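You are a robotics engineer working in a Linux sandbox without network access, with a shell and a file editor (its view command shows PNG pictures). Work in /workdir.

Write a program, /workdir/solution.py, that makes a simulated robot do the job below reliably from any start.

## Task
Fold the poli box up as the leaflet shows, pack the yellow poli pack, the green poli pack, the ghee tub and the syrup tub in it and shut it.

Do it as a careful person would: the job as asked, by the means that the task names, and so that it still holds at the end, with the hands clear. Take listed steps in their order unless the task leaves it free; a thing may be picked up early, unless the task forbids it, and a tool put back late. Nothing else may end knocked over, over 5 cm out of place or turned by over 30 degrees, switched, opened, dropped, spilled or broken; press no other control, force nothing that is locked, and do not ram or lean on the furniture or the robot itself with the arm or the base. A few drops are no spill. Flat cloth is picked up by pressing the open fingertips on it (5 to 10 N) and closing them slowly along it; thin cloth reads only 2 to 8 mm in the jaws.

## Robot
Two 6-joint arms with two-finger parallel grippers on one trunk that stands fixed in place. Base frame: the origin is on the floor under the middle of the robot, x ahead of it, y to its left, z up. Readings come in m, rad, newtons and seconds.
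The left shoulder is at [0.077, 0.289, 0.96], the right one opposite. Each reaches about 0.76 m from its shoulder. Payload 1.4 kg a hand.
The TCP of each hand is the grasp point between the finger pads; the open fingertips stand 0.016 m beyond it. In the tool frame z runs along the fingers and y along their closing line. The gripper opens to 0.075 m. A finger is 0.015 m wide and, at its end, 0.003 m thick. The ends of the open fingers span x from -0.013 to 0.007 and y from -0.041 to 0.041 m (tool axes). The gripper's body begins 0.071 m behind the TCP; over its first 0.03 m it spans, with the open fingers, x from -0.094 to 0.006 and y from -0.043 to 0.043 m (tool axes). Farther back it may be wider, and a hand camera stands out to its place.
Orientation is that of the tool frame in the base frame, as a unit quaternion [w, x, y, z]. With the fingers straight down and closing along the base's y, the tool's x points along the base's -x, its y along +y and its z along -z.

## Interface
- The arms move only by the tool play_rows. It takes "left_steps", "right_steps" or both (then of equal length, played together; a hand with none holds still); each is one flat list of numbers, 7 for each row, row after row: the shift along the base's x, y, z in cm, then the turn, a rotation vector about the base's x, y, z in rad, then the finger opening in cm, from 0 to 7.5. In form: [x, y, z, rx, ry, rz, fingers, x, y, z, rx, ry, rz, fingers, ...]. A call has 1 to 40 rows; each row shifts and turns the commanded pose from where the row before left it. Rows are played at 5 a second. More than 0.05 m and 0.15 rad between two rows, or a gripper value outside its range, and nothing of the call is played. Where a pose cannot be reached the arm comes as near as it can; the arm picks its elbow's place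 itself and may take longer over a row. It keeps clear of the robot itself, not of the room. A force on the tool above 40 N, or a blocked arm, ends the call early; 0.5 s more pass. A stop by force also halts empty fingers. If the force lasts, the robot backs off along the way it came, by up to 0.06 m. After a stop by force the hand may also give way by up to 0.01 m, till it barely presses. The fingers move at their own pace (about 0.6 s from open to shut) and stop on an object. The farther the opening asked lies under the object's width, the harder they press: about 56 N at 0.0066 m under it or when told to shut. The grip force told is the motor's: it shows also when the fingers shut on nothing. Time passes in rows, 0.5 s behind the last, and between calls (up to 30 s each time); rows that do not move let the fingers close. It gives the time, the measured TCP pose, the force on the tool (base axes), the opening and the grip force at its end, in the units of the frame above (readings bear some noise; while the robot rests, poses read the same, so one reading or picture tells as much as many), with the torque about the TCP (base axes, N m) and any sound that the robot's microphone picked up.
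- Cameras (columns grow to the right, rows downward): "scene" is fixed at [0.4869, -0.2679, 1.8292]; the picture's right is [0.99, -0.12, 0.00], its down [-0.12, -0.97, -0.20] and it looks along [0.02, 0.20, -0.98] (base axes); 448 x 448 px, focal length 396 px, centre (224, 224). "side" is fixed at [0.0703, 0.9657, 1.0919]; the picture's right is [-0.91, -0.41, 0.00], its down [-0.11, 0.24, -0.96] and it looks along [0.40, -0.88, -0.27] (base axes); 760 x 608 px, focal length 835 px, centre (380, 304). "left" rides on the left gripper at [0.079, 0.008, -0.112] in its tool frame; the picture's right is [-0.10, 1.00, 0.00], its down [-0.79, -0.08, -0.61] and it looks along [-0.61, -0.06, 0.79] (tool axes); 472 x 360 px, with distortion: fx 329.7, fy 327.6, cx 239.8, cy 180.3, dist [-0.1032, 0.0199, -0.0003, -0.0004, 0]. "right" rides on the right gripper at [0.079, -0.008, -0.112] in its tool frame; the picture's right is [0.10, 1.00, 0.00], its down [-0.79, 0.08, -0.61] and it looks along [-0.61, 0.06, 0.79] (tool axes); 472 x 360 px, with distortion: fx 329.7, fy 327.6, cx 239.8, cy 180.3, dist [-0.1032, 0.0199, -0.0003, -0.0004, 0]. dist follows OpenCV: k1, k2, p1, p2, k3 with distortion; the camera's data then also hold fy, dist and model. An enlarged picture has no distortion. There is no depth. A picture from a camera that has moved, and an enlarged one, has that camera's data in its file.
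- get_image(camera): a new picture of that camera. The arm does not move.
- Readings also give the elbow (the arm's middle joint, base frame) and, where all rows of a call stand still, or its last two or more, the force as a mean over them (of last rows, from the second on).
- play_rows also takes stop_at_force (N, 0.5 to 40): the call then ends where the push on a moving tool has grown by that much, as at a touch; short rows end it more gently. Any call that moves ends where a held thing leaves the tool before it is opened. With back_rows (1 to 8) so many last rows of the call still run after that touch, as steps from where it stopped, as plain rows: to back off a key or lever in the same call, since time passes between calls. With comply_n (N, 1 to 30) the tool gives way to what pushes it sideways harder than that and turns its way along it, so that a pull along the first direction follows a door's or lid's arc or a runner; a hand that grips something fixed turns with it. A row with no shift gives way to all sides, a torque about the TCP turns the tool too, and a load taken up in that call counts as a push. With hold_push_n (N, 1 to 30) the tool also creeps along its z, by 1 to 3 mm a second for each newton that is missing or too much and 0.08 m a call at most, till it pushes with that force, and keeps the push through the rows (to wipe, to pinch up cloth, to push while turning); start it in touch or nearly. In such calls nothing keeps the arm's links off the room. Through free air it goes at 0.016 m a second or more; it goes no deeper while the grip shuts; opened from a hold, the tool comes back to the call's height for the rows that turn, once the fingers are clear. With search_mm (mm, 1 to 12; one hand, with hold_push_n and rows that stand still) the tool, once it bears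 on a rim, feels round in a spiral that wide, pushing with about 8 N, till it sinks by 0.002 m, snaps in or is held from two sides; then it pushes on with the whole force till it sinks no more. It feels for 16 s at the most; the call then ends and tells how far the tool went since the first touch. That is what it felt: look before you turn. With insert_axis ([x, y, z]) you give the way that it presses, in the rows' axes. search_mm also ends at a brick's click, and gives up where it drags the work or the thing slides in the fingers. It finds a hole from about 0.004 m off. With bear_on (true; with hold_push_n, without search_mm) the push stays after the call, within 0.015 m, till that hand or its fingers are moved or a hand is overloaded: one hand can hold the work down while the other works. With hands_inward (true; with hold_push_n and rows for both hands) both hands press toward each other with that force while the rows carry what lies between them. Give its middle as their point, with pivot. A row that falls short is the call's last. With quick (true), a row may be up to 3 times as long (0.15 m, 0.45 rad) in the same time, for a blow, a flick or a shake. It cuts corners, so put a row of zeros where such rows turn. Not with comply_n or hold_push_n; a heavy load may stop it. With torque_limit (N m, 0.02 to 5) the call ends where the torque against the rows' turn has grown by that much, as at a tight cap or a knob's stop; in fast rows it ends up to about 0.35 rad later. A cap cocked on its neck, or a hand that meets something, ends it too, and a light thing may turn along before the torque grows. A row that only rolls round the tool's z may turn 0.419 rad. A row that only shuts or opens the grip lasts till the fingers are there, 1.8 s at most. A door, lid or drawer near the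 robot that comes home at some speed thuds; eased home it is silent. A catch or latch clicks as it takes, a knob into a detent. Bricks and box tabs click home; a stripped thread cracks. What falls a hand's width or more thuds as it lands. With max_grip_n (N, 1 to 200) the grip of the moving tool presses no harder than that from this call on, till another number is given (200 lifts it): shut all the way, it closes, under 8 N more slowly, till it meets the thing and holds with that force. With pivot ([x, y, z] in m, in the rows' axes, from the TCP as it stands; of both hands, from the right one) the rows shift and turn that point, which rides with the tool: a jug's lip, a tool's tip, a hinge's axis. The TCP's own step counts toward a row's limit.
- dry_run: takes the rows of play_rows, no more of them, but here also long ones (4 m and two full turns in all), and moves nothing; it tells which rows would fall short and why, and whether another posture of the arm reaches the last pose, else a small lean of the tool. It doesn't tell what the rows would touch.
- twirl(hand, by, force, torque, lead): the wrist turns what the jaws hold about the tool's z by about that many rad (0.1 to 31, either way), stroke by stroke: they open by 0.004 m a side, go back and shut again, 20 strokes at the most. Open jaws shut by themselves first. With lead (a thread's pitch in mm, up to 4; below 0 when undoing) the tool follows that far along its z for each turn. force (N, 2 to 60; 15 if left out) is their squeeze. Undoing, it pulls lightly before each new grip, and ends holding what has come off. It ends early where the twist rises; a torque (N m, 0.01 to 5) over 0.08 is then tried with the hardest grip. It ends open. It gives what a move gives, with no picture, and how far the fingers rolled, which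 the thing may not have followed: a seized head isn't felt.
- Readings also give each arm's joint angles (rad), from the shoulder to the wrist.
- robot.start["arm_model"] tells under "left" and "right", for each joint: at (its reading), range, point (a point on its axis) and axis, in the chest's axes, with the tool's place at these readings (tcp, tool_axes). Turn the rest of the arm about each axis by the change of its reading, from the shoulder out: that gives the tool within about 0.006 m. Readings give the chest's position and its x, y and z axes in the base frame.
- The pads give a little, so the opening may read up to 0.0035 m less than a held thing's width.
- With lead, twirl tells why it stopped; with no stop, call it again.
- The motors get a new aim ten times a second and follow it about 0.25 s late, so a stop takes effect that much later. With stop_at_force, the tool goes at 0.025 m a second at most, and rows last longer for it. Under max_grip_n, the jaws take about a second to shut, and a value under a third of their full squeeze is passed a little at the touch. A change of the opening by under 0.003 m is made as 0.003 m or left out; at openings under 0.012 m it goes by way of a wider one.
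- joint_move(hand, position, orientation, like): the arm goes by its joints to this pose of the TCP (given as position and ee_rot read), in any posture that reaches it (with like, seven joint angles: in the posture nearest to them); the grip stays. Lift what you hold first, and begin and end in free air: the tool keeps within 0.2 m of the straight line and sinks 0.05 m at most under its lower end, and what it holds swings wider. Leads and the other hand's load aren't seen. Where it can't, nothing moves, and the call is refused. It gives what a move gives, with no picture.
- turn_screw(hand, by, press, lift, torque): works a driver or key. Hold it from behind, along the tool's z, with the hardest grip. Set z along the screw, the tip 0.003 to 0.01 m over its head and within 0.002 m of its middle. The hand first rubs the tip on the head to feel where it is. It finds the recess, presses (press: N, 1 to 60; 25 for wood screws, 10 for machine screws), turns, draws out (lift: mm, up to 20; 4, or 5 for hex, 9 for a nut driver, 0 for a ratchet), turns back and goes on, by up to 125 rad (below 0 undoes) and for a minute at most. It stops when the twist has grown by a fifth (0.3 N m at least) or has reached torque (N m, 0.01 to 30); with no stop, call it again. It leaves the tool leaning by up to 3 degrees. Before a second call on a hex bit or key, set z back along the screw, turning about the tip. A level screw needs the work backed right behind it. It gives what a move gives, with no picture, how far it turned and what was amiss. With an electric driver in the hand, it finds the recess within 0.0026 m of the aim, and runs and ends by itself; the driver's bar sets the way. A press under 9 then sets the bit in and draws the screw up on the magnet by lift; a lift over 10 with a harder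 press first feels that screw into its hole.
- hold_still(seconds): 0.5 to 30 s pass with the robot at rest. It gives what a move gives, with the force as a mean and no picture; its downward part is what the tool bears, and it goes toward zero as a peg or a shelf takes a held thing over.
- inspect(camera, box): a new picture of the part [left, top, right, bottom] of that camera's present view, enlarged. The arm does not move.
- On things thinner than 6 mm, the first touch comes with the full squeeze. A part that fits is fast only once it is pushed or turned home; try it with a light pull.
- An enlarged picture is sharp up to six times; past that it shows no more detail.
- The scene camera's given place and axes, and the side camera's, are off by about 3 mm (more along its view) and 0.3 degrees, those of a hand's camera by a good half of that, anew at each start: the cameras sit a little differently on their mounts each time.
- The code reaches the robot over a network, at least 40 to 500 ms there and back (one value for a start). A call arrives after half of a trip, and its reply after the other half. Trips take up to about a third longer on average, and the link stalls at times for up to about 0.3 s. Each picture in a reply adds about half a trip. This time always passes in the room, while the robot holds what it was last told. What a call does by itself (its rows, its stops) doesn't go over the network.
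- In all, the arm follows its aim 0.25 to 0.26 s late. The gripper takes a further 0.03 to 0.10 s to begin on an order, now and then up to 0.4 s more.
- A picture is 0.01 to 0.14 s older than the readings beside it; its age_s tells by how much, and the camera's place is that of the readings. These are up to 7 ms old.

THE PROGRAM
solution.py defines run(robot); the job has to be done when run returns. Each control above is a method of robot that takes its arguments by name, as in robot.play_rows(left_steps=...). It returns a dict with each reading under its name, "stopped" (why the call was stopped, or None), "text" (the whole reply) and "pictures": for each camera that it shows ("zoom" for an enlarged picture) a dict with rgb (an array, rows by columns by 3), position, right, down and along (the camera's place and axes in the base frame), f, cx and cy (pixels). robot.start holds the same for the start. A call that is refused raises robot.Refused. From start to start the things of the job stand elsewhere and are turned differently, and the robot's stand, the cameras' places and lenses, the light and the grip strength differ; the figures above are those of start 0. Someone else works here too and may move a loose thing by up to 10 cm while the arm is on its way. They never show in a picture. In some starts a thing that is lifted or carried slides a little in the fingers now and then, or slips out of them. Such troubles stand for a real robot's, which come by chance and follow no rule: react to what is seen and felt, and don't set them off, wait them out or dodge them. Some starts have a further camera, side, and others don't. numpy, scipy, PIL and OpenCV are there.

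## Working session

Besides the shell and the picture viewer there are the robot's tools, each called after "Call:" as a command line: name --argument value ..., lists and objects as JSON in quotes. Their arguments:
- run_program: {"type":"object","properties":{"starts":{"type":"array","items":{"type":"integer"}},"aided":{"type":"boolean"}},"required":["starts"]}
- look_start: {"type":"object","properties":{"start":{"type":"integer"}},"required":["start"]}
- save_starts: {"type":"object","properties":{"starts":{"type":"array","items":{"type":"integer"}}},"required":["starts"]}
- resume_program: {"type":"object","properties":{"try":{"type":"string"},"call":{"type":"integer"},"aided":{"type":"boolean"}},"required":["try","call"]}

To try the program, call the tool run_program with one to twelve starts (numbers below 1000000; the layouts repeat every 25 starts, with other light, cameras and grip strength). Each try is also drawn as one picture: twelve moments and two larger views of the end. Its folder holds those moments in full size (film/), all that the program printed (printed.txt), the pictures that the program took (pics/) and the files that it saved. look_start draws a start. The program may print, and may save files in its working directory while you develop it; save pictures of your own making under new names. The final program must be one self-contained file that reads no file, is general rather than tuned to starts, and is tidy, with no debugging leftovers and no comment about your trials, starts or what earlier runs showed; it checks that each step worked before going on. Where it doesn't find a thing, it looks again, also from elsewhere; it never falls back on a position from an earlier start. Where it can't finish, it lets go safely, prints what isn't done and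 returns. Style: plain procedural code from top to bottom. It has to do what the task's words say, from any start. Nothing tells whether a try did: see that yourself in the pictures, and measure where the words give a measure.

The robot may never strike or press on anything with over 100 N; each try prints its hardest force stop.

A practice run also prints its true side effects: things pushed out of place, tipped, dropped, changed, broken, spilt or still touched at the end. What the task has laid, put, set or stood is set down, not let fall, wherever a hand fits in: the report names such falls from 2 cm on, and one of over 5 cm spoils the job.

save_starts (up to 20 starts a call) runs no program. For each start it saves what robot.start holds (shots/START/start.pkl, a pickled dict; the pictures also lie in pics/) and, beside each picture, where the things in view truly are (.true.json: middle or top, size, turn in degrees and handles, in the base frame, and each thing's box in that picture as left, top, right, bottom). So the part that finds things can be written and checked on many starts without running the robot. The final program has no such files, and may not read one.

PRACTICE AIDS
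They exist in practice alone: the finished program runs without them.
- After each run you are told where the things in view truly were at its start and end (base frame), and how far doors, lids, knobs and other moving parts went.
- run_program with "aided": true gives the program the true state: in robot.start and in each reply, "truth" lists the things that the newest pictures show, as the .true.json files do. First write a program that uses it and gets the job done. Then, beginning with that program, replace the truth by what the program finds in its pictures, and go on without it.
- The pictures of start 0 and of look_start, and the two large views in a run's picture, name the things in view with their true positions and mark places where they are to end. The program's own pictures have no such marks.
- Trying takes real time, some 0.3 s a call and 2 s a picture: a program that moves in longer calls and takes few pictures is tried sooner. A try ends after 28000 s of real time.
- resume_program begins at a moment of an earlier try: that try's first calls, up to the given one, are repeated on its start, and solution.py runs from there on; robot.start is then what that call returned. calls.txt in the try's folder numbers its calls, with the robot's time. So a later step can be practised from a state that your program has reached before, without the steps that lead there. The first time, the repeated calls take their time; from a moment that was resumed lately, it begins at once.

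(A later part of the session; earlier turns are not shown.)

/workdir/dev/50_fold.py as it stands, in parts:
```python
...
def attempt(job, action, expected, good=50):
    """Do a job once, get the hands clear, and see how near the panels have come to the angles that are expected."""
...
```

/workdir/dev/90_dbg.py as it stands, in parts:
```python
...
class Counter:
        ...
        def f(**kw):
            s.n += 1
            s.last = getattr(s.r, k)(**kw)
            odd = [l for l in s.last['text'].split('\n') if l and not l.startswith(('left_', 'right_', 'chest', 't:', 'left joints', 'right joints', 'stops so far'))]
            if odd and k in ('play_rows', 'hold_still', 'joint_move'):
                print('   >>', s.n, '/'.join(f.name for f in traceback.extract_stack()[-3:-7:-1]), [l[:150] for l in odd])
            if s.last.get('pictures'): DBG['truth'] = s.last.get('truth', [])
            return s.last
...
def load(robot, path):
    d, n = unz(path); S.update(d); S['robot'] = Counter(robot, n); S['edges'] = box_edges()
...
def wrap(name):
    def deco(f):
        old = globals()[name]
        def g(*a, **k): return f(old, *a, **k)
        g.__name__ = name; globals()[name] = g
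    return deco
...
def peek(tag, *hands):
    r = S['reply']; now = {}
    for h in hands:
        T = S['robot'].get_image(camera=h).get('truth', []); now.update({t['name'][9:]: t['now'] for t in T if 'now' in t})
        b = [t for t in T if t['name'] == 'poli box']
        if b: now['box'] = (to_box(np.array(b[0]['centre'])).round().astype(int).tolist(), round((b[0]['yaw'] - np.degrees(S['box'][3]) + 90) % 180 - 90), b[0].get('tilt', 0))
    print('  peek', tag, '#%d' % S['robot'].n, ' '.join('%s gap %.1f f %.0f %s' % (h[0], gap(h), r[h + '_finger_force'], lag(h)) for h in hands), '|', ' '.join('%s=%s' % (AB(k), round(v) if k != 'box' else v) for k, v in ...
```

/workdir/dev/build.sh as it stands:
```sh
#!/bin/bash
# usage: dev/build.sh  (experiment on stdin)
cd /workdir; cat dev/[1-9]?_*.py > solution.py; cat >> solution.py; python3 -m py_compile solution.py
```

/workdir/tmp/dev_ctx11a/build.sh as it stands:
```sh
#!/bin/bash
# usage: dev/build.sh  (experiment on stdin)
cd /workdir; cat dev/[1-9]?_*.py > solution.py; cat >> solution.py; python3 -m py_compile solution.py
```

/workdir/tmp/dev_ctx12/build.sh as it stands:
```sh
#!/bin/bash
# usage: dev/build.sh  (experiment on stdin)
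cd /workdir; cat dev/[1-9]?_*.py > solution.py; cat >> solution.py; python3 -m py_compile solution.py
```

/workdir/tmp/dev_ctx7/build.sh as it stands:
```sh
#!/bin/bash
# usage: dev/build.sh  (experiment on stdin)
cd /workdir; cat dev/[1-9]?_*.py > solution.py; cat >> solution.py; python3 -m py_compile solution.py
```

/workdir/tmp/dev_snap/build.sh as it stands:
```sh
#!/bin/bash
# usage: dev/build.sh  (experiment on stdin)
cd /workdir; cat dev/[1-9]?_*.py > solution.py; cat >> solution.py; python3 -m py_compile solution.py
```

Call:
run_program --starts '[112,113,114,115,116,117,118,119,120,121,122,123]' --aided true

```text
start 112: the program ran to its end; ended at 1746 s after 502 calls; force stops 1, the hardest at 40 N; side effects: none; picture: runs/101_start112/film.png
truly, at the start (base frame, m): poli box middle [0.509, 0.207, 0.741], turned 9.0 degrees; poli pack middle [0.549, -0.151, 0.757], turned -89.0 degrees; poli box inside top [0.509, 0.208, 0.743], turned 9.0 degrees; poli pack middle [0.469, -0.152, 0.757], turned -89.0 degrees; ghee tub middle [0.383, -0.108, 0.759], turned -89.0 degrees; syrup tub middle [0.385, -0.198, 0.759], turned -89.0 degrees; poli box left side middle [0.395, 0.188, 0.741], turned to 0.0 degrees (shut 90.0, open 0.0); poli box left back ear middle [0.376, 0.306, 0.741], turned to 0.0 degrees (shut 90.0, open 0.0); poli box left front ear middle [0.415, 0.067, 0.741], turned to -0.0 degrees (shut 90.0, open 0.0); poli box back wall middle [0.49, 0.326, 0.741], turned to -0.0 degrees (shut 90.0, open 0.0); poli box front wall middle [0.529, 0.087, 0.741], turned to -0.0 degrees (shut 90.0, open 0.0); poli box wall top middle [0.534, 0.06, 0.741], turned to -0.0 degrees (shut 90.0, open 0.0); poli box inner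 wall middle [0.538, 0.034, 0.741], turned to 0.0 degrees (shut 90.0, open 0.0); poli box left lid wing middle [0.366, 0.426, 0.741], turned to 0.0 degrees (shut 90.0, open 0.0); poli box right side middle [0.624, 0.226, 0.741], turned to 0.0 degrees (shut 90.0, open 0.0); poli box lid middle [0.471, 0.44, 0.741], turned to 0.0 degrees (shut 90.0, open 0.0)
truly, at the end (base frame, m): poli box middle [0.439, 0.117, 0.741], turned 48.0 degrees; poli pack middle [0.401, 0.081, 0.756], turned 141.0 degrees; poli box inside top [0.437, 0.119, 0.743], turned 48.0 degrees; poli pack middle [0.432, 0.125, 0.756], turned 138.0 degrees; ghee tub middle [0.439, 0.188, 0.758], turned -41.0 degrees; syrup tub middle [0.493, 0.139, 0.758], turned -42.0 degrees
truly, parts that move: poli box left side turns from 90 (shut) to 0 (open) degrees: 0 at the start, 0 to 143.5 on the way, 89.8 at the end; poli box left back ear turns from 90 (shut) to 0 (open) degrees: 0 at the start, -20.9 to 158 on the way, 89.4 at the end; poli box left front ear turns from 90 (shut) to 0 (open) degrees: -0 at the start, -17.4 to 157.3 on the way, 89.6 at the end; poli box back wall turns from 90 (shut) to 0 (open) degrees: -0 at the start, -2.3 to 90.5 on the way, 87.5 at the end; poli box front wall turns from 90 (shut) to 0 (open) degrees: -0 at the start, -2.2 to 90.4 on the way, 89.4 at the end; poli box wall top turns from 90 (shut) to 0 (open) degrees: -0 at the start, -0.2 to 90.9 on the way, 90.4 at the end; poli box inner wall turns from 90 (shut) to 0 (open) degrees: 0 at the start, 0 to 109.6 on the way, 88.7 at the end; poli box left lid wing turns from 90 (shut) to 0 (open) degrees: 0 at the start, 0 to 157.2 on the way, 91.9 at the end

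start 113: the program ran to its end; ended at 2363 s after 741 calls; force stops 0; side effects: none; picture: runs/101_start113/film.png
truly, at the start (base frame, m): poli box middle [0.256, 0.18, 0.741], turned 57.0 degrees; poli pack middle [0.614, 0.087, 0.757], turned -37.0 degrees; poli box inside top [0.254, 0.181, 0.743], turned 57.0 degrees; poli pack middle [0.566, 0.023, 0.757], turned -37.0 degrees; ghee tub middle [0.48, -0.019, 0.759], turned -37.0 degrees; syrup tub middle [0.552, -0.072, 0.759], turned -37.0 degrees; poli box left front ear middle [0.297, 0.017, 0.741], turned to -0.0 degrees (shut 90.0, open 0.0); poli box right side middle [0.318, 0.277, 0.741], turned to 0.0 degrees (shut 90.0, open 0.0); poli box right front ear middle [0.421, 0.211, 0.741], turned to -0.0 degrees (shut 90.0, open 0.0); poli box right back ear middle [0.217, 0.342, 0.741], turned to 0.0 degrees (shut 90.0, open 0.0); poli box front wall middle [0.357, 0.115, 0.741], turned to -0.0 degrees (shut 90.0, open 0.0); poli box back wall middle [0.154, 0.245, 0.741], turned to -0.0 degrees (shut 90.0, open 0.0); poli box inner wall middle [0.403, 0.086, 0.741], turned to 0.0 degrees (shut 90.0, open 0.0); poli box wall top middle [0.38, 0.1, 0.741], turned to -0.0 degrees (shut 90.0, open 0.0); poli box left side middle [0.193, 0.082, 0.741], turned to 0.0 degrees (shut 90.0, open 0.0); box leaflet middle [0.533, 0.439, 0.873], turned -42.0 degrees
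truly, at the end (base frame, m): poli box middle [0.33, 0.144, 0.741], turned 23.0 degrees; poli pack middle [0.276, 0.122, 0.756], turned 115.0 degrees; poli box inside top [0.329, 0.145, 0.743], turned 23.0 degrees; poli pack middle [0.321, 0.167, 0.756], turned 113.0 degrees; ghee tub middle [0.359, 0.206, 0.758], turned 146.0 degrees; syrup tub middle [0.387, 0.142, 0.758], turned 113.0 degrees
truly, parts that move: poli box left front ear turns from 90 (shut) to 0 (open) degrees: -0 at the start, -40.8 to 157.8 on the way, 89.6 at the end; poli box right side turns from 90 (shut) to 0 (open) degrees: 0 at the start, 0 to 153.4 on the way, 91.6 at the end; poli box right front ear turns from 90 (shut) to 0 (open) degrees: -0 at the start, -49.9 to 147.3 on the way, 89.6 at the end; poli box right back ear turns from 90 (shut) to 0 (open) degrees: 0 at the start, -54.6 to 157.5 on the way, 90 at the end; poli box front wall turns from 90 (shut) to 0 (open) degrees: -0 at the start, -1.4 to 90.3 on the way, 89.4 at the end; poli box back wall turns from 90 (shut) to 0 (open) degrees: -0 at the start, -2.4 to 90.5 on the way, 87.4 at the end; poli box inner wall turns from 90 (shut) to 0 (open) degrees: 0 at the start, 0 to 109.7 on the way, 91.9 at the end; poli box wall top turns from 90 (shut) to 0 (open) degrees: -0 at the start, -0.1 to 91.5 on the way, 87.3 at the end

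start 114: the program ran to its end; ended at 1835 s after 550 calls; force stops 0; side effects: none; picture: runs/101_start114/film.png
truly, at the start (base frame, m): poli box middle [0.289, 0.214, 0.741], turned 35.0 degrees; poli pack middle [0.549, 0.02, 0.757], turned -47.0 degrees; poli box inside top [0.288, 0.215, 0.743], turned 35.0 degrees; poli pack middle [0.491, -0.035, 0.757], turned -47.0 degrees; ghee tub middle [0.399, -0.061, 0.759], turned -47.0 degrees; syrup tub middle [0.461, -0.126, 0.759], turned -47.0 degrees; poli box front wall middle [0.359, 0.115, 0.741], turned to -0.0 degrees (shut 90.0, open 0.0); poli box wall top middle [0.374, 0.092, 0.741], turned to -0.0 degrees (shut 90.0, open 0.0); poli box left side middle [0.194, 0.147, 0.741], turned to 0.0 degrees (shut 90.0, open 0.0); poli box left front ear middle [0.265, 0.047, 0.741], turned to -0.0 degrees (shut 90.0, open 0.0); poli box inner wall middle [0.39, 0.07, 0.741], turned to 0.0 degrees (shut 90.0, open 0.0); poli box right side middle [0.384, 0.28, 0.741], turned to 0.0 degrees (shut 90.0, open 0.0); poli box right front ear middle [0.454, 0.18, 0.741], turned to -0.0 degrees (shut 90.0, open 0.0); poli box back wall middle [0.22, 0.312, 0.741], turned to -0.0 degrees (shut 90.0, open 0.0); poli box right back ear middle [0.314, 0.378, 0.741], turned to 0.0 degrees (shut 90.0, open 0.0); order tray middle [0.488, -0.039, 0.746], turned -47.0 degrees
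truly, at the end (base frame, m): poli box middle [0.309, 0.15, 0.741], turned 176.0 degrees; poli pack middle [0.321, 0.192, 0.756], turned 175.0 degrees; poli box inside top [0.309, 0.148, 0.743], turned 176.0 degrees; poli pack middle [0.306, 0.135, 0.756], turned -5.0 degrees; ghee tub middle [0.34, 0.084, 0.758], turned -67.0 degrees; syrup tub middle [0.268, 0.09, 0.758], turned -64.0 degrees
truly, parts that move: poli box front wall turns from 90 (shut) to 0 (open) degrees: -0 at the start, -0 to 90.6 on the way, 89.4 at the end; poli box wall top turns from 90 (shut) to 0 (open) degrees: -0 at the start, -0.1 to 90.8 on the way, 90.4 at the end; poli box left side turns from 90 (shut) to 0 (open) degrees: 0 at the start, 0 to 150.1 on the way, 91 at the end; poli box left front ear turns from 90 (shut) to 0 (open) degrees: -0 at the start, -37 to 157.5 on the way, 89.6 at the end; poli box inner wall turns from 90 (shut) to 0 (open) degrees: 0 at the start, 0 to 109.2 on the way, 88.8 at the end; poli box right side turns from 90 (shut) to 0 (open) degrees: 0 at the start, 0 to 159.9 on the way, 89.5 at the end; poli box right front ear turns from 90 (shut) to 0 (open) degrees: -0 at the start, -75.5 to 158.2 on the way, 89.6 at the end; poli box back wall turns from 90 (shut) to 0 (open) degrees: -0 at the start, -2.5 to 90.5 on the way, 89 at the end

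start 115: the program ran to its end; ended at 2737 s after 836 calls; force stops 1, the hardest at 40 N; side effects: none; picture: runs/101_start115/film.png
truly, at the start (base frame, m): poli box middle [0.413, 0.199, 0.741], turned 22.0 degrees; poli pack middle [0.716, 0.003, 0.757], turned -45.0 degrees; poli box inside top [0.413, 0.2, 0.743], turned 22.0 degrees; poli pack middle [0.66, -0.054, 0.757], turned -45.0 degrees; ghee tub middle [0.568, -0.083, 0.759], turned -45.0 degrees; syrup tub middle [0.632, -0.146, 0.759], turned -45.0 degrees; poli box left side middle [0.306, 0.156, 0.741], turned to 0.0 degrees (shut 90.0, open 0.0); poli box left front ear middle [0.351, 0.042, 0.741], turned to -0.0 degrees (shut 90.0, open 0.0); poli box left back ear middle [0.262, 0.268, 0.741], turned to 0.0 degrees (shut 90.0, open 0.0); poli box front wall middle [0.458, 0.086, 0.741], turned to -0.0 degrees (shut 90.0, open 0.0); poli box wall top middle [0.468, 0.061, 0.741], turned to -0.0 degrees (shut 90.0, open 0.0); poli box back wall middle [0.369, 0.311, 0.741], turned to -0.0 degrees (shut 90.0, open 0.0); poli box inner wall middle [0.478, 0.036, 0.741], turned to 0.0 degrees (shut 90.0, open 0.0); poli box left lid wing middle [0.227, 0.383, 0.741], turned to 0.0 degrees (shut 90.0, open 0.0); poli box right side middle [0.521, 0.241, 0.741], turned to 0.0 degrees (shut 90.0, open 0.0); poli box right front ear middle [0.566, 0.127, 0.741], turned to -0.0 degrees (shut 90.0, open 0.0)
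truly, at the end (base frame, m): poli box middle [0.483, 0.283, 0.741], turned 156.0 degrees; poli pack middle [0.499, 0.323, 0.756], turned 155.0 degrees; poli box inside top [0.482, 0.281, 0.743], turned 156.0 degrees; poli pack middle [0.48, 0.278, 0.756], turned 157.0 degrees; ghee tub middle [0.501, 0.22, 0.758], turned -105.0 degrees; syrup tub middle [0.428, 0.25, 0.758], turned -122.0 degrees; poli box lid flap middle [0.455, 0.221, 0.955], turned to 83.3 degrees (shut 90.0, open 0.0); poli box right lid wing middle [0.367, 0.238, 0.867], turned to 89.7 degrees (shut 90.0, open 0.0)
truly, parts that move: poli box left side turns from 90 (shut) to 0 (open) degrees: 0 at the start, 0 to 145.1 on the way, 91.5 at the end; poli box left front ear turns from 90 (shut) to 0 (open) degrees: -0 at the start, -21 to 156.6 on the way, 89.6 at the end; poli box left back ear turns from 90 (shut) to 0 (open) degrees: 0 at the start, -25.2 to 158.3 on the way, 89.9 at the end; poli box front wall turns from 90 (shut) to 0 (open) degrees: -0 at the start, -0.7 to 90.6 on the way, 89.4 at the end; poli box wall top turns from 90 (shut) to 0 (open) degrees: -0 at the start, -0.1 to 96 on the way, 86.5 at the end; poli box back wall turns from 90 (shut) to 0 (open) degrees: -0 at the start, -2.4 to 90.5 on the way, 50.5 at the end; poli box inner wall turns from 90 (shut) to 0 (open) degrees: 0 at the start, 0 to 110 on the way, 92.6 at the end; poli box left lid wing turns from 90 (shut) to 0 (open) degrees: 0 at the start, -0.1 to 156.9 on the way, 89.7 at the end

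start 116: the program ran to its end; ended at 1823 s after 476 calls; force stops 1, the hardest at 40 N; side effects: poli tray was pushed out of place; poli box lid is still touched; picture: runs/101_start116/film.png
truly, at the start (base frame, m): poli box middle [0.393, 0.189, 0.741], turned 34.0 degrees; poli pack middle [0.668, -0.021, 0.757], turned -33.0 degrees; poli box inside top [0.392, 0.191, 0.743], turned 34.0 degrees; poli pack middle [0.624, -0.088, 0.757], turned -33.0 degrees; ghee tub middle [0.54, -0.135, 0.759], turned -33.0 degrees; syrup tub middle [0.615, -0.184, 0.759], turned -33.0 degrees; poli box left side middle [0.297, 0.125, 0.741], turned to 0.0 degrees (shut 90.0, open 0.0); poli box left front ear middle [0.365, 0.023, 0.741], turned to -0.0 degrees (shut 90.0, open 0.0); poli box left back ear middle [0.23, 0.225, 0.741], turned to 0.0 degrees (shut 90.0, open 0.0); poli box front wall middle [0.46, 0.089, 0.741], turned to -0.0 degrees (shut 90.0, open 0.0); poli box back wall middle [0.326, 0.29, 0.741], turned to -0.0 degrees (shut 90.0, open 0.0); poli box wall top middle [0.475, 0.066, 0.741], turned to -0.0 degrees (shut 90.0, open 0.0); poli box inner wall middle [0.49, 0.044, 0.741], turned to 0.0 degrees (shut 90.0, open 0.0); poli box right side middle [0.489, 0.254, 0.741], turned to 0.0 degrees (shut 90.0, open 0.0); poli box left lid wing middle [0.172, 0.33, 0.741], turned to 0.0 degrees (shut 90.0, open 0.0); poli box right front ear middle [0.557, 0.152, 0.741], turned to -0.0 degrees (shut 90.0, open 0.0)
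truly, at the end (base frame, m): poli box middle [0.379, -0.045, 0.741], turned 51.0 degrees; poli pack middle [0.649, -0.227, 0.757], turned 49.0 degrees; poli box inside top [0.378, -0.044, 0.743], turned 51.0 degrees; poli pack middle [0.709, -0.281, 0.757], turned 48.0 degrees; ghee tub middle [0.744, -0.369, 0.759], turned 50.0 degrees; syrup tub middle [0.801, -0.306, 0.759], turned 47.0 degrees; poli box lid flap middle [0.182, 0.114, 0.928], turned to 45.8 degrees (shut 90.0, open 0.0)
truly, parts that move: poli box left side turns from 90 (shut) to 0 (open) degrees: 0 at the start, 0 to 159.8 on the way, 89.8 at the end; poli box left front ear turns from 90 (shut) to 0 (open) degrees: -0 at the start, -75.3 to 157.9 on the way, 89.6 at the end; poli box left back ear turns from 90 (shut) to 0 (open) degrees: 0 at the start, -75.3 to 158 on the way, 89.9 at the end; poli box front wall turns from 90 (shut) to 0 (open) degrees: -0 at the start, -0.5 to 90.7 on the way, 89.4 at the end; poli box back wall turns from 90 (shut) to 0 (open) degrees: -0 at the start, -2.5 to 67.8 on the way, 36.6 at the end; poli box wall top turns from 90 (shut) to 0 (open) degrees: -0 at the start, -0.2 to 89.8 on the way, 89.1 at the end; poli box inner wall turns from 90 (shut) to 0 (open) degrees: 0 at the start, 0 to 109.8 on the way, 90 at the end; poli box right side turns from 90 (shut) to 0 (open) degrees: 0 at the start, 0 to 159.7 on the way, 91.5 at the end

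start 117: the program ran to its end; ended at 2192 s after 654 calls; force stops 0; side effects: none; picture: runs/101_start117/film.png
truly, at the start (base frame, m): poli box middle [0.457, 0.105, 0.741], turned 74.0 degrees; poli pack middle [0.738, -0.088, 0.757], turned -34.0 degrees; poli box inside top [0.455, 0.105, 0.743], turned 74.0 degrees; poli pack middle [0.693, -0.154, 0.757], turned -34.0 degrees; ghee tub middle [0.608, -0.199, 0.759], turned -34.0 degrees; syrup tub middle [0.683, -0.25, 0.759], turned -34.0 degrees; poli box left back ear middle [0.31, 0.026, 0.741], turned to 0.0 degrees (shut 90.0, open 0.0); poli box back wall middle [0.341, 0.138, 0.741], turned to -0.0 degrees (shut 90.0, open 0.0); poli box left lid wing middle [0.198, 0.068, 0.741], turned to 0.0 degrees (shut 90.0, open 0.0); poli box lid middle [0.229, 0.169, 0.741], turned to -0.0 degrees (shut 90.0, open 0.0); poli box left side middle [0.425, -0.007, 0.741], turned to 0.0 degrees (shut 90.0, open 0.0); poli box right back ear middle [0.373, 0.249, 0.741], turned to 0.0 degrees (shut 90.0, open 0.0); poli box right lid wing middle [0.255, 0.272, 0.741], turned to 0.0 degrees (shut 90.0, open 0.0); poli box right side middle [0.488, 0.216, 0.741], turned to 0.0 degrees (shut 90.0, open 0.0); poli box left front ear middle [0.543, -0.04, 0.741], turned to -0.0 degrees (shut 90.0, open 0.0); poli box front wall middle [0.573, 0.072, 0.741], turned to -0.0 degrees (shut 90.0, open 0.0)
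truly, at the end (base frame, m): poli box middle [0.524, 0.253, 0.741], turned 146.0 degrees; poli pack middle [0.541, 0.297, 0.756], turned 146.0 degrees; poli box inside top [0.523, 0.252, 0.743], turned 146.0 degrees; poli pack middle [0.521, 0.25, 0.756], turned 145.0 degrees; ghee tub middle [0.53, 0.19, 0.758], turned -26.0 degrees; syrup tub middle [0.467, 0.234, 0.758], turned -41.0 degrees; poli box lid flap middle [0.49, 0.205, 0.954], turned to 80.9 degrees (shut 90.0, open 0.0); poli box right lid wing middle [0.403, 0.235, 0.866], turned to 85.0 degrees (shut 90.0, open 0.0)
truly, parts that move: poli box left back ear turns from 90 (shut) to 0 (open) degrees: 0 at the start, -48 to 149.1 on the way, 87.6 at the end; poli box back wall turns from 90 (shut) to 0 (open) degrees: -0 at the start, -2.4 to 90.5 on the way, 51.7 at the end; poli box left lid wing turns from 90 (shut) to 0 (open) degrees: 0 at the start, 0 to 159.3 on the way, 85.1 at the end; poli box lid turns from 90 (shut) to 0 (open) degrees: -0 at the start, -0.3 to 87.7 on the way, 53.4 at the end; poli box left side turns from 90 (shut) to 0 (open) degrees: 0 at the start, 0 to 151.5 on the way, 89.2 at the end; poli box right back ear turns from 90 (shut) to 0 (open) degrees: 0 at the start, -76.9 to 157.6 on the way, 92.6 at the end; poli box right lid wing turns from 90 (shut) to 0 (open) degrees: 0 at the start, 0 to 160.5 on the way, 85 at the end; poli box right side turns from 90 (shut) to 0 (open) degrees: 0 at the start, 0 to 160.3 on the way, 89.2 at the end

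start 118: the program ran to its end; ended at 1651 s after 498 calls; force stops 0; side effects: none; picture: runs/101_start118/film.png
truly, at the start (base frame, m): poli box middle [0.469, 0.196, 0.741], turned 4.0 degrees; poli pack middle [0.553, -0.135, 0.757], turned -92.0 degrees; poli box inside top [0.469, 0.198, 0.743], turned 4.0 degrees; poli pack middle [0.474, -0.132, 0.757], turned -92.0 degrees; ghee tub middle [0.39, -0.083, 0.759], turned -92.0 degrees; syrup tub middle [0.387, -0.173, 0.759], turned -92.0 degrees; poli box left front ear middle [0.361, 0.067, 0.741], turned to -0.0 degrees (shut 90.0, open 0.0); poli box left side middle [0.353, 0.189, 0.741], turned to 0.0 degrees (shut 90.0, open 0.0); poli box front wall middle [0.476, 0.076, 0.741], turned to -0.0 degrees (shut 90.0, open 0.0); poli box wall top middle [0.478, 0.049, 0.741], turned to -0.0 degrees (shut 90.0, open 0.0); order tray middle [0.469, -0.131, 0.746], turned -92.0 degrees; poli box left back ear middle [0.346, 0.309, 0.741], turned to 0.0 degrees (shut 90.0, open 0.0); poli box inner wall middle [0.48, 0.022, 0.741], turned to 0.0 degrees (shut 90.0, open 0.0); poli box back wall middle [0.461, 0.317, 0.741], turned to -0.0 degrees (shut 90.0, open 0.0); poli box right front ear middle [0.592, 0.081, 0.741], turned to -0.0 degrees (shut 90.0, open 0.0); poli box right side middle [0.584, 0.204, 0.741], turned to 0.0 degrees (shut 90.0, open 0.0)
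truly, at the end (base frame, m): poli box middle [0.398, 0.266, 0.741], turned -178.0 degrees; poli pack middle [0.398, 0.31, 0.756], turned 2.0 degrees; poli box inside top [0.398, 0.265, 0.743], turned -178.0 degrees; poli pack middle [0.411, 0.252, 0.756], turned 2.0 degrees; ghee tub middle [0.436, 0.204, 0.758], turned 93.0 degrees; syrup tub middle [0.365, 0.203, 0.758], turned 121.0 degrees
truly, parts that move: poli box left front ear turns from 90 (shut) to 0 (open) degrees: -0 at the start, -30.9 to 157.8 on the way, 89.6 at the end; poli box left side turns from 90 (shut) to 0 (open) degrees: 0 at the start, 0 to 148.6 on the way, 91.5 at the end; poli box front wall turns from 90 (shut) to 0 (open) degrees: -0 at the start, -3.7 to 90.9 on the way, 89.4 at the end; poli box wall top turns from 90 (shut) to 0 (open) degrees: -0 at the start, -0.1 to 93.3 on the way, 89.7 at the end; poli box left back ear turns from 90 (shut) to 0 (open) degrees: 0 at the start, -36.8 to 157.6 on the way, 89.5 at the end; poli box inner wall turns from 90 (shut) to 0 (open) degrees: 0 at the start, 0 to 110.5 on the way, 89.5 at the end; poli box back wall turns from 90 (shut) to 0 (open) degrees: -0 at the start, -2.9 to 90.5 on the way, 87.5 at the end; poli box right front ear turns from 90 (shut) to 0 (open) degrees: -0 at the start, -76.7 to 151.9 on the way, 89.6 at the end

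start 119: the program ran to its end; ended at 1875 s after 534 calls; force stops 0; side effects: none; picture: runs/101_start119/film.png
truly, at the start (base frame, m): poli box middle [0.383, 0.111, 0.741], turned 51.0 degrees; poli pack middle [0.694, -0.216, 0.757], turned -139.0 degrees; poli box inside top [0.381, 0.112, 0.743], turned 51.0 degrees; poli pack middle [0.642, -0.156, 0.757], turned -139.0 degrees; ghee tub middle [0.62, -0.062, 0.759], turned -139.0 degrees; syrup tub middle [0.552, -0.121, 0.759], turned -139.0 degrees; poli box left back ear middle [0.217, 0.096, 0.741], turned to 0.0 degrees (shut 90.0, open 0.0); poli box left side middle [0.31, 0.021, 0.741], turned to 0.0 degrees (shut 90.0, open 0.0); poli box back wall middle [0.289, 0.186, 0.741], turned to -0.0 degrees (shut 90.0, open 0.0); poli box left front ear middle [0.406, -0.056, 0.741], turned to -0.0 degrees (shut 90.0, open 0.0); poli box left lid wing middle [0.13, 0.178, 0.741], turned to 0.0 degrees (shut 90.0, open 0.0); poli box lid middle [0.199, 0.259, 0.741], turned to 0.0 degrees (shut 90.0, open 0.0); poli box front wall middle [0.477, 0.035, 0.741], turned to -0.0 degrees (shut 90.0, open 0.0); poli box right back ear middle [0.361, 0.276, 0.741], turned to 0.0 degrees (shut 90.0, open 0.0); poli box right side middle [0.455, 0.201, 0.741], turned to 0.0 degrees (shut 90.0, open 0.0); poli box wall top middle [0.498, 0.018, 0.741], turned to -0.0 degrees (shut 90.0, open 0.0)
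truly, at the end (base frame, m): poli box middle [0.449, 0.033, 0.741], turned 36.0 degrees; poli pack middle [0.477, 0.0, 0.756], turned 37.0 degrees; poli box inside top [0.448, 0.034, 0.743], turned 36.0 degrees; poli pack middle [0.443, 0.045, 0.756], turned 36.0 degrees; ghee tub middle [0.38, 0.066, 0.758], turned -83.0 degrees; syrup tub middle [0.438, 0.109, 0.758], turned -53.0 degrees
truly, parts that move: poli box left back ear turns from 90 (shut) to 0 (open) degrees: 0 at the start, -77.5 to 157.2 on the way, 89.4 at the end; poli box left side turns from 90 (shut) to 0 (open) degrees: 0 at the start, 0 to 160.5 on the way, 90.1 at the end; poli box back wall turns from 90 (shut) to 0 (open) degrees: -0 at the start, -2.5 to 90.5 on the way, 87.5 at the end; poli box left front ear turns from 90 (shut) to 0 (open) degrees: -0 at the start, -77.5 to 158.4 on the way, 89.6 at the end; poli box left lid wing turns from 90 (shut) to 0 (open) degrees: 0 at the start, 0 to 160 on the way, 93.1 at the end; poli box lid turns from 90 (shut) to 0 (open) degrees: 0 at the start, -0.2 to 94.6 on the way, 94.5 at the end; poli box front wall turns from 90 (shut) to 0 (open) degrees: -0 at the start, -2.9 to 90.7 on the way, 89.4 at the end; poli box right back ear turns from 90 (shut) to 0 (open) degrees: 0 at the start, -76.5 to 158 on the way, 89.4 at the end

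start 120: the program ran to its end; ended at 631 s after 153 calls; force stops 0; side effects: poli tray was pushed out of place; picture: runs/101_start120/film.png
truly, at the start (base frame, m): poli box middle [0.44, 0.202, 0.741], turned 14.0 degrees; poli pack middle [0.469, -0.125, 0.757], turned -91.0 degrees; poli box inside top [0.439, 0.203, 0.743], turned 14.0 degrees; poli pack middle [0.389, -0.123, 0.757], turned -91.0 degrees; ghee tub middle [0.305, -0.077, 0.759], turned -91.0 degrees; syrup tub middle [0.304, -0.167, 0.759], turned -91.0 degrees; poli box left side middle [0.327, 0.173, 0.741], turned to 0.0 degrees (shut 90.0, open 0.0); poli box left front ear middle [0.358, 0.055, 0.741], turned to -0.0 degrees (shut 90.0, open 0.0); poli box front wall middle [0.469, 0.085, 0.741], turned to -0.0 degrees (shut 90.0, open 0.0); order tray middle [0.384, -0.123, 0.746], turned -91.0 degrees; poli box left back ear middle [0.298, 0.29, 0.741], turned to 0.0 degrees (shut 90.0, open 0.0); poli box wall top middle [0.476, 0.058, 0.741], turned to -0.0 degrees (shut 90.0, open 0.0); poli box inner wall middle [0.482, 0.032, 0.741], turned to 0.0 degrees (shut 90.0, open 0.0); poli box back wall middle [0.41, 0.319, 0.741], turned to -0.0 degrees (shut 90.0, open 0.0); poli box right side middle [0.552, 0.23, 0.741], turned to 0.0 degrees (shut 90.0, open 0.0); poli box right front ear middle [0.582, 0.111, 0.741], turned to -0.0 degrees (shut 90.0, open 0.0)
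truly, at the end (base frame, m): poli box middle [0.325, 0.345, 0.742], turned -121.0 degrees; poli pack middle [0.444, -0.258, 0.757], turned -72.0 degrees; poli box inside top [0.326, 0.344, 0.743], turned -121.0 degrees; poli pack middle [0.354, -0.241, 0.757], turned -79.0 degrees; ghee tub middle [0.263, -0.21, 0.759], turned -80.0 degrees; syrup tub middle [0.279, -0.302, 0.759], turned -79.0 degrees
truly, parts that move: poli box left side turns from 90 (shut) to 0 (open) degrees: 0 at the start, 0 to 26.5 on the way, 7.8 at the end; poli box left front ear turns from 90 (shut) to 0 (open) degrees: -0 at the start, -0.1 to 0.1 on the way, -0.1 at the end; poli box front wall turns from 90 (shut) to 0 (open) degrees: -0 at the start, -0 to 0.2 on the way, 0.2 at the end; poli box left back ear turns from 90 (shut) to 0 (open) degrees: 0 at the start, 0 to 1 on the way, 1 at the end; poli box wall top turns from 90 (shut) to 0 (open) degrees: -0 at the start, -0.1 to -0 on the way, -0.1 at the end; poli box inner wall turns from 90 (shut) to 0 (open) degrees: 0 at the start, -0.1 to 0 on the way, -0.1 at the end; poli box back wall turns from 90 (shut) to 0 (open) degrees: -0 at the start, -0 to 4.8 on the way, -0 at the end; poli box right side turns from 90 (shut) to 0 (open) degrees: 0 at the start, 0 to 152.3 on the way, 73.3 at the end

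start 121: the program ran to its end; ended at 1176 s after 376 calls; force stops 1, the hardest at 40 N; side effects: none; picture: runs/101_start121/film.png
truly, at the start (base frame, m): poli box middle [0.387, 0.096, 0.741], turned 49.0 degrees; poli pack middle [0.577, -0.236, 0.757], turned 149.0 degrees; poli box inside top [0.386, 0.097, 0.743], turned 49.0 degrees; poli pack middle [0.619, -0.168, 0.757], turned 149.0 degrees; ghee tub middle [0.702, -0.118, 0.759], turned 149.0 degrees; syrup tub middle [0.625, -0.072, 0.759], turned 149.0 degrees; poli box left front ear middle [0.403, -0.072, 0.741], turned to -0.0 degrees (shut 90.0, open 0.0); poli box left back ear middle [0.221, 0.089, 0.741], turned to 0.0 degrees (shut 90.0, open 0.0); poli box left side middle [0.311, 0.009, 0.741], turned to 0.0 degrees (shut 90.0, open 0.0); poli box back wall middle [0.296, 0.176, 0.741], turned to -0.0 degrees (shut 90.0, open 0.0); poli box left lid wing middle [0.137, 0.174, 0.741], turned to 0.0 degrees (shut 90.0, open 0.0); poli box wall top middle [0.499, -0.002, 0.741], turned to -0.0 degrees (shut 90.0, open 0.0); poli box inner wall middle [0.519, -0.019, 0.741], turned to 0.0 degrees (shut 90.0, open 0.0); poli box front wall middle [0.478, 0.016, 0.741], turned to -0.0 degrees (shut 90.0, open 0.0); poli box lid middle [0.21, 0.252, 0.741], turned to 0.0 degrees (shut 90.0, open 0.0); poli box right back ear middle [0.373, 0.262, 0.741], turned to 0.0 degrees (shut 90.0, open 0.0)
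truly, at the end (base frame, m): poli box middle [0.376, 0.091, 0.741], turned 27.0 degrees; poli pack middle [0.576, -0.22, 0.757], turned 146.0 degrees; poli box inside top [0.375, 0.092, 0.743], turned 27.0 degrees; poli pack middle [0.62, -0.153, 0.757], turned 146.0 degrees; ghee tub middle [0.706, -0.108, 0.759], turned 146.0 degrees; syrup tub middle [0.631, -0.058, 0.759], turned 146.0 degrees
truly, parts that move: poli box left front ear turns from 90 (shut) to 0 (open) degrees: -0 at the start, -39.4 to 158.4 on the way, 92.8 at the end; poli box left back ear turns from 90 (shut) to 0 (open) degrees: 0 at the start, -45.1 to 155.4 on the way, 89.2 at the end; poli box left side turns from 90 (shut) to 0 (open) degrees: 0 at the start, 0 to 150.7 on the way, 90.6 at the end; poli box back wall turns from 90 (shut) to 0 (open) degrees: -0 at the start, -2.6 to 1 on the way, 0 at the end; poli box left lid wing turns from 90 (shut) to 0 (open) degrees: 0 at the start, 0 to 0.1 on the way, 0.1 at the end; poli box wall top turns from 90 (shut) to 0 (open) degrees: -0 at the start, -7.1 to 96.4 on the way, 23.1 at the end; poli box inner wall turns from 90 (shut) to 0 (open) degrees: 0 at the start, 0 to 110 on the way, 59 at the end; poli box front wall turns from 90 (shut) to 0 (open) degrees: -0 at the start, -2 to 90.7 on the way, 51.6 at the end

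start 122: the program ran to its end; ended at 1990 s after 614 calls; force stops 0; side effects: none; picture: runs/101_start122/film.png
truly, at the start (base frame, m): poli box middle [0.4, 0.181, 0.741], turned 36.0 degrees; poli pack middle [0.678, -0.024, 0.757], turned -51.0 degrees; poli box inside top [0.399, 0.182, 0.743], turned 36.0 degrees; poli pack middle [0.616, -0.075, 0.757], turned -51.0 degrees; ghee tub middle [0.522, -0.094, 0.759], turned -51.0 degrees; syrup tub middle [0.579, -0.163, 0.759], turned -51.0 degrees; poli box left side middle [0.306, 0.113, 0.741], turned to 0.0 degrees (shut 90.0, open 0.0); poli box back wall middle [0.329, 0.278, 0.741], turned to -0.0 degrees (shut 90.0, open 0.0); poli box left back ear middle [0.236, 0.21, 0.741], turned to 0.0 degrees (shut 90.0, open 0.0); poli box front wall middle [0.471, 0.083, 0.741], turned to -0.0 degrees (shut 90.0, open 0.0); poli box right side middle [0.494, 0.249, 0.741], turned to 0.0 degrees (shut 90.0, open 0.0); poli box left front ear middle [0.379, 0.014, 0.741], turned to -0.0 degrees (shut 90.0, open 0.0); poli box right back ear middle [0.423, 0.346, 0.741], turned to 0.0 degrees (shut 90.0, open 0.0); poli box wall top middle [0.487, 0.061, 0.741], turned to -0.0 degrees (shut 90.0, open 0.0); poli box lid middle [0.261, 0.372, 0.741], turned to 0.0 degrees (shut 90.0, open 0.0); poli box inner wall middle [0.503, 0.039, 0.741], turned to 0.0 degrees (shut 90.0, open 0.0)
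truly, at the end (base frame, m): poli box middle [0.345, 0.17, 0.741], turned 169.0 degrees; poli pack middle [0.353, 0.213, 0.756], turned 169.0 degrees; poli box inside top [0.345, 0.168, 0.743], turned 169.0 degrees; poli pack middle [0.344, 0.167, 0.756], turned -11.0 degrees; ghee tub middle [0.37, 0.117, 0.758], turned 90.0 degrees; syrup tub middle [0.295, 0.131, 0.758], turned 72.0 degrees; poli box lid flap middle [0.328, 0.082, 0.975], turned to -28.6 degrees (shut 90.0, open 0.0)
truly, parts that move: poli box left side turns from 90 (shut) to 0 (open) degrees: 0 at the start, 0 to 160.1 on the way, 91.6 at the end; poli box back wall turns from 90 (shut) to 0 (open) degrees: -0 at the start, -2.4 to 90.5 on the way, 50 at the end; poli box left back ear turns from 90 (shut) to 0 (open) degrees: 0 at the start, -76.5 to 157.5 on the way, 89.3 at the end; poli box front wall turns from 90 (shut) to 0 (open) degrees: -0 at the start, -4.1 to 90.6 on the way, 89.4 at the end; poli box right side turns from 90 (shut) to 0 (open) degrees: 0 at the start, 0 to 160.2 on the way, 91.6 at the end; poli box left front ear turns from 90 (shut) to 0 (open) degrees: -0 at the start, -76.5 to 157.8 on the way, 89.6 at the end; poli box right back ear turns from 90 (shut) to 0 (open) degrees: 0 at the start, -76.6 to 158 on the way, 89.2 at the end; poli box wall top turns from 90 (shut) to 0 (open) degrees: -0 at the start, -0.2 to 91.5 on the way, 90.9 at the end

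start 123: the program ran to its end; ended at 1899 s after 561 calls; force stops 0; side effects: none; picture: runs/101_start123/film.png
truly, at the start (base frame, m): poli box middle [0.305, 0.173, 0.741], turned 67.0 degrees; poli pack middle [0.678, -0.068, 0.757], turned -133.0 degrees; poli box inside top [0.303, 0.174, 0.743], turned 67.0 degrees; poli pack middle [0.619, -0.013, 0.757], turned -133.0 degrees; ghee tub middle [0.587, 0.077, 0.759], turned -133.0 degrees; syrup tub middle [0.526, 0.011, 0.759], turned -133.0 degrees; poli box right side middle [0.351, 0.279, 0.741], turned to 0.0 degrees (shut 90.0, open 0.0); poli box left front ear middle [0.371, 0.018, 0.741], turned to -0.0 degrees (shut 90.0, open 0.0); poli box back wall middle [0.194, 0.221, 0.741], turned to -0.0 degrees (shut 90.0, open 0.0); poli box right back ear middle [0.24, 0.327, 0.741], turned to 0.0 degrees (shut 90.0, open 0.0); poli box front wall middle [0.416, 0.125, 0.741], turned to -0.0 degrees (shut 90.0, open 0.0); poli box right front ear middle [0.463, 0.231, 0.741], turned to -0.0 degrees (shut 90.0, open 0.0); poli box wall top middle [0.441, 0.114, 0.741], turned to -0.0 degrees (shut 90.0, open 0.0); poli box left side middle [0.259, 0.067, 0.741], turned to 0.0 degrees (shut 90.0, open 0.0); poli box inner wall middle [0.465, 0.104, 0.741], turned to 0.0 degrees (shut 90.0, open 0.0); poli box left back ear middle [0.149, 0.115, 0.741], turned to 0.0 degrees (shut 90.0, open 0.0)
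truly, at the end (base frame, m): poli box middle [0.459, 0.293, 0.741], turned 148.0 degrees; poli pack middle [0.488, 0.324, 0.756], turned 148.0 degrees; poli box inside top [0.458, 0.291, 0.743], turned 148.0 degrees; poli pack middle [0.46, 0.287, 0.756], turned 148.0 degrees; ghee tub middle [0.468, 0.23, 0.758], turned 91.0 degrees; syrup tub middle [0.405, 0.269, 0.758], turned 44.0 degrees; poli box lid flap middle [0.426, 0.239, 0.962], turned to 60.2 degrees (shut 90.0, open 0.0); poli box right lid wing middle [0.34, 0.266, 0.867], turned to 89.4 degrees (shut 90.0, open 0.0)
truly, parts that move: poli box right side turns from 90 (shut) to 0 (open) degrees: 0 at the start, 0 to 160.1 on the way, 91.5 at the end; poli box left front ear turns from 90 (shut) to 0 (open) degrees: -0 at the start, -45.6 to 157.5 on the way, 89.6 at the end; poli box back wall turns from 90 (shut) to 0 (open) degrees: -0 at the start, -2.7 to 90.6 on the way, 52 at the end; poli box right back ear turns from 90 (shut) to 0 (open) degrees: 0 at the start, -76.2 to 155.2 on the way, 89.2 at the end; poli box front wall turns from 90 (shut) to 0 (open) degrees: -0 at the start, -0.5 to 90.6 on the way, 89.4 at the end; poli box right front ear turns from 90 (shut) to 0 (open) degrees: -0 at the start, -76.2 to 152.5 on the way, 89.6 at the end; poli box wall top turns from 90 (shut) to 0 (open) degrees: -0 at the start, -0.2 to 91 on the way, 89.6 at the end; poli box left side turns from 90 (shut) to 0 (open) degrees: 0 at the start, 0 to 152.5 on the way, 91.4 at the end
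```

```bash
cd /workdir; for s in 115 117 122 123; do echo "#### $s"; sed -n '/^== shut/,$p' runs/101_start$s/log.txt | grep -v 'hardest press\|drag lag' | cut -c1-170 | head -14; done; for s in 112 113 114 118 119; do echo "#### $s"; sed -n '/^== shut/,$p' runs/101_start$s/log.txt | grep 'ready\|^@\|setback' | cut -c1-170 | head -6; done
```

```text
#### 115
== shut the box
shut_lid BW=88 L=93 LF=87
  slide tray [461, 77, 127] -> [741, -223, 127]
    see tray #507 q0.93  d[12, 13, 0]
  slide box [387, 362, 30] -> [407, 142, 150]
    see box #518 q0.98  d[3, 2, 1] err[0, 4, 0] 
  ready [411, 144, 151] merit 49 l c10 [0, 127, 195] t22 r14 r c3 [-15, 103, 38] t26 r59 cpu 9
    see box #546 q0.87  d[3, 2, 1] err[-1, 4, 0] BW=56 L=50 RLW=101 LF=58(43)
@546 done t=2015 real=1322
shut_lid BW=88 L=93 LF=87
  ready [414, 146, 152] merit 48 l c10 [0, 4, 178] t20 r-4 r c3 [-15, 103, 38] t26 r58 cpu 1
    see box #605 q0.50 NO d[0, 0, 0] err[-33, -73, -7] BW=56 L=50 RLW=101(90) LF=58(83)
    see box #606 WIDE q0.90  d[32, 77, 7] err[0, 5, 0] BW=47 L=59 RLW=102(90) LF=68(83)
    see box #607 q0.90  d[0, 0, 0] err[-1, 5, 0] BW=47 L=59 RLW=101(90) LF=71(83)
#### 117
== shut the box
shut_lid BW=88 L=93 LF=87
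  slide tray [439, 50, 58] -> [739, -170, 58]
    see tray #400 q0.91  d[-3, 11, 0]
  slide box [356, 328, 12] -> [496, 68, 132]
    see box #411 q0.98  d[-2, -4, 0] err[-1, -7, 0] 
  ready [494, 64, 132] merit 37 l c10 [0, 126, 196] t21 r-4 r c12 [15, 103, 38] t29 r-102 cpu 12
    see box #441 q0.90  d[2, 2, 0] err[-1, -7, 0] BW=56 L=47 LF=41
@441 done t=1613 real=1154
shut_lid BW=88 L=93 LF=87
  slide box [496, 66, 132] -> [416, 106, 132]
    see box #451 q0.98  d[8, -1, 2] err[0, -7, 0] 
  ready [424, 105, 134] merit 47 l c2 [30, 10, 182] t2 r-15 r c3 [30, 103, 38] t25 r-63 cpu 7
   >> 474 tuck_flap/shut_lid/attempt/_ ['stopped in row 11 (left hand): the held thing left the tool; the commanded pose is now the measured one']
#### 122
== shut the box
shut_lid BW=88 L=93 LF=87
  slide tray [389, 103, 0] -> [689, -217, 40]
    see tray #513 q0.94  d[9, 10, 0]
    see tray #523 q0.95  d[2, 5, 0]
  slide box [328, 391, 210] -> [348, 171, 170]
    see box #533 q0.98  d[-4, 0, 0] err[0, 0, 0] 
  ready [343, 170, 170] merit 54 l c0 [0, 132, 188] t0 r30 r c12 [0, 103, 38] t29 r72 cpu 9
    see box #577 q0.92  d[-2, -13, -1] err[1, 0, 1] BW=55 L=50 LF=53(27)
@577 done t=1888 real=1375
shut_lid BW=88 L=93 LF=87
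  ready [341, 158, 170] merit 50 l c0 [0, 6, 179] t2 r16 r c12 [0, 103, 38] t29 r72 cpu 1
    see box #604 q0.67  d[4, 12, 0] err[0, 0, 0] BW=90 L=87 LF=58(-29)
@604 done t=1956 real=1437
#### 123
== shut the box
shut_lid BW=88 L=93 LF=87
  slide tray [399, 2, 146] -> [659, -278, 126]
    see tray #440 q1.00  d[11, 12, 0]
  slide box [534, 168, 58] -> [414, 228, 148]
    see box #450 q0.99  d[5, -9, 0] err[-1, 1, 0] 
  ready [419, 219, 148] merit 45 l c2 [-30, 126, 196] t9 r5 r c3 [0, 103, 38] t26 r-79 cpu 9
    see box #480 q0.92  d[-1, 6, -1] err[-1, 2, 0] BW=62 L=41 LLW=103 LF=65(44)
@480 done t=1650 real=1267
shut_lid BW=88 L=93 LF=87
  ready [419, 225, 147] merit 45 l c2 [-30, 4, 183] t2 r-15 r c3 [0, 103, 38] t26 r-77 cpu 1
    see box #541 q0.53 NO d[0, 0, 0] err[-40, -68, -1] BW=62 L=41 LF=65(60)
    see box #542 WIDE q0.82  d[39, 70, 1] err[-2, 1, 0] BW=53 L=52 LF=32(60)
    see box #543 q0.74  d[-1, 1, 0] err[-2, 2, 1] RS=92 BW=54 L=51 LF=37(60)
#### 112
  ready [484, -31, 48] merit 36 r c10 [0, 126, 196] t22 r0 l c12 [15, 103, 38] t29 r93 cpu 6
@482 done t=1677 real=1182
@482 stage shut the box t=1677 real=1182
#### 113
  ready [431, -81, 33] merit 46 r c10 [0, 123, 195] t21 r14 l c3 [30, 103, 38] t26 r55 cpu 11
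@510 done t=1782 real=1297
  ready [436, -84, 33] merit 46 r c10 [0, 5, 178] t20 r-2 l c3 [30, 103, 38] t26 r54 cpu 1
@571 done t=1901 real=1472
  ready [353, 31, 27] merit 49 r c10 [0, 15, 181] t20 r23 l c3 [0, 103, 38] t26 r39 cpu 6
@642 done t=2089 real=1636
#### 114
  ready [328, 108, 175] merit 51 l c5 [0, 142, 180] t13 r40 r c4 [0, 103, 38] t26 r65 cpu 12
@520 done t=1744 real=1243
@520 stage shut the box t=1744 real=1243
#### 118
  ready [401, 264, 182] merit 43 l c2 [30, 143, 184] t0 r28 r c9 [30, 103, 38] t15 r75 cpu 6
@488 done t=1612 real=1181
@488 stage shut the box t=1612 real=1181
#### 119
  ready [521, -65, 37] merit 39 r c10 [0, 140, 185] t20 r5 l c12 [15, 103, 38] t29 r81 cpu 9
@514 done t=1808 real=1268
@514 stage shut the box t=1808 real=1268
```

```bash
cd /workdir; for s in 113 115 117 122 123; do grep "stage pack" runs/101_start$s/log.txt; grep -h "LF=" runs/101_start$s/log.txt | grep "see box" | head -40| grep -o "LF=[-0-9]*([0-9]*)\|LF=[0-9]*" | head -12 | tr '\n' ' '; echo; done
cat > tmp/x3.py <<'E'
@wrap('play')
def _(f, paths, *a, **k):
    f(paths, *a, **k)
    if len(paths) == 2: peek('', *paths)
@wrap('move')
def _(f, hand, *a, **k):
    if len(a) == 8:
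        peek('start', hand)
        for i in range(0, 8, 2): f(hand, *a[i:i + 2], **k); peek('draw', hand)
    else: f(hand, *a, **k)
def run(robot):
    sys.stdout = open('log.txt', 'w', buffering=1)
    load(robot, PATH)
    try: attempt(shut_job, shut_lid, {"back wall": 88.0, "lid": 93.0, "lid flap": 87.0}, 44)
    except Exception: traceback.print_exc(file=sys.stdout)
E
```

```text
@462 stage pack the goods t=1645 real=1185
LF= LF= LF=45(46) LF=66 LF=66 LF=78 LF=78 LF=71(77) LF=71 LF=86 LF=87 LF=87 
@496 stage pack the goods t=1858 real=1225
LF= LF= LF=47(47) LF=58(43) LF=58(83) LF=68(83) LF=71(83) LF=78(83) LF=72(83) LF=24(83) LF=81(83) LF=81(83) 
@389 stage pack the goods t=1455 real=1030
LF= LF= LF= LF=49(47) LF=41 LF=37(42) LF=37(52) LF=42(52) LF=42(52) LF=42(81) LF=19(81) LF=20(81) 
@503 stage pack the goods t=1717 real=1245
LF= LF= LF=46(46) LF=53(27) LF=58 
@429 stage pack the goods t=1516 real=1141
LF= LF= LF=51(46) LF=65(44) LF=65(60) LF=32(60) LF=37(60) LF=39(60) LF=62(60) LF=62(60) LF=62(60) 
```

```bash
cd /workdir; (cat tmp/x3.py; echo "PATH='/workdir/runs/101_start123/state_429.pkz'") | dev/build.sh
```

```text
(no output)
```

Call:
resume_program --try "101_start123" --call 429 --aided true

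```text
start 123: the program ran to its end; ended at 1656 s after 90 calls; force stops 0; side effects: poli tray was pushed out of place; picture: runs/102_start123/film.png
truly, at the start (base frame, m): poli box middle [0.305, 0.173, 0.741], turned 67.0 degrees; poli pack middle [0.678, -0.068, 0.757], turned -133.0 degrees; poli box inside top [0.303, 0.174, 0.743], turned 67.0 degrees; poli pack middle [0.619, -0.013, 0.757], turned -133.0 degrees; ghee tub middle [0.587, 0.077, 0.759], turned -133.0 degrees; syrup tub middle [0.526, 0.011, 0.759], turned -133.0 degrees; poli box right side middle [0.351, 0.279, 0.741], turned to 0.0 degrees (shut 90.0, open 0.0); poli box left front ear middle [0.371, 0.018, 0.741], turned to -0.0 degrees (shut 90.0, open 0.0); poli box back wall middle [0.194, 0.221, 0.741], turned to -0.0 degrees (shut 90.0, open 0.0); poli box right back ear middle [0.24, 0.327, 0.741], turned to 0.0 degrees (shut 90.0, open 0.0); poli box front wall middle [0.416, 0.125, 0.741], turned to -0.0 degrees (shut 90.0, open 0.0); poli box right front ear middle [0.463, 0.231, 0.741], turned to -0.0 degrees (shut 90.0, open 0.0); poli box wall top middle [0.441, 0.114, 0.741], turned to -0.0 degrees (shut 90.0, open 0.0); poli box left side middle [0.259, 0.067, 0.741], turned to 0.0 degrees (shut 90.0, open 0.0); poli box inner wall middle [0.465, 0.104, 0.741], turned to 0.0 degrees (shut 90.0, open 0.0); poli box left back ear middle [0.149, 0.115, 0.741], turned to 0.0 degrees (shut 90.0, open 0.0)
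truly, at the end (base frame, m): poli box middle [0.417, 0.211, 0.741], turned 147.0 degrees; poli pack middle [0.445, 0.242, 0.756], turned 147.0 degrees; poli box inside top [0.416, 0.21, 0.743], turned 147.0 degrees; poli pack middle [0.41, 0.198, 0.756], turned 147.0 degrees; ghee tub middle [0.412, 0.135, 0.758], turned 86.0 degrees; syrup tub middle [0.352, 0.175, 0.758], turned 57.0 degrees; poli box lid flap middle [0.384, 0.162, 0.967], turned to 38.2 degrees (shut 90.0, open 0.0); poli box right lid wing middle [0.3, 0.191, 0.866], turned to 92.1 degrees (shut 90.0, open 0.0)
truly, parts that move: poli box right side turns from 90 (shut) to 0 (open) degrees: 0 at the start, 0 to 160.1 on the way, 89.2 at the end; poli box left front ear turns from 90 (shut) to 0 (open) degrees: -0 at the start, -45.6 to 157.5 on the way, 89.6 at the end; poli box back wall turns from 90 (shut) to 0 (open) degrees: -0 at the start, -2.7 to 90.5 on the way, 72.5 at the end; poli box right back ear turns from 90 (shut) to 0 (open) degrees: 0 at the start, -76.2 to 155.2 on the way, 88.3 at the end; poli box front wall turns from 90 (shut) to 0 (open) degrees: -0 at the start, -0.5 to 90.6 on the way, 89.4 at the end; poli box right front ear turns from 90 (shut) to 0 (open) degrees: -0 at the start, -76.2 to 152.5 on the way, 89.6 at the end; poli box wall top turns from 90 (shut) to 0 (open) degrees: -0 at the start, -0.2 to 91 on the way, 89.4 at the end; poli box left side turns from 90 (shut) to 0 (open) degrees: 0 at the start, 0 to 152.5 on the way, 89.9 at the end
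```

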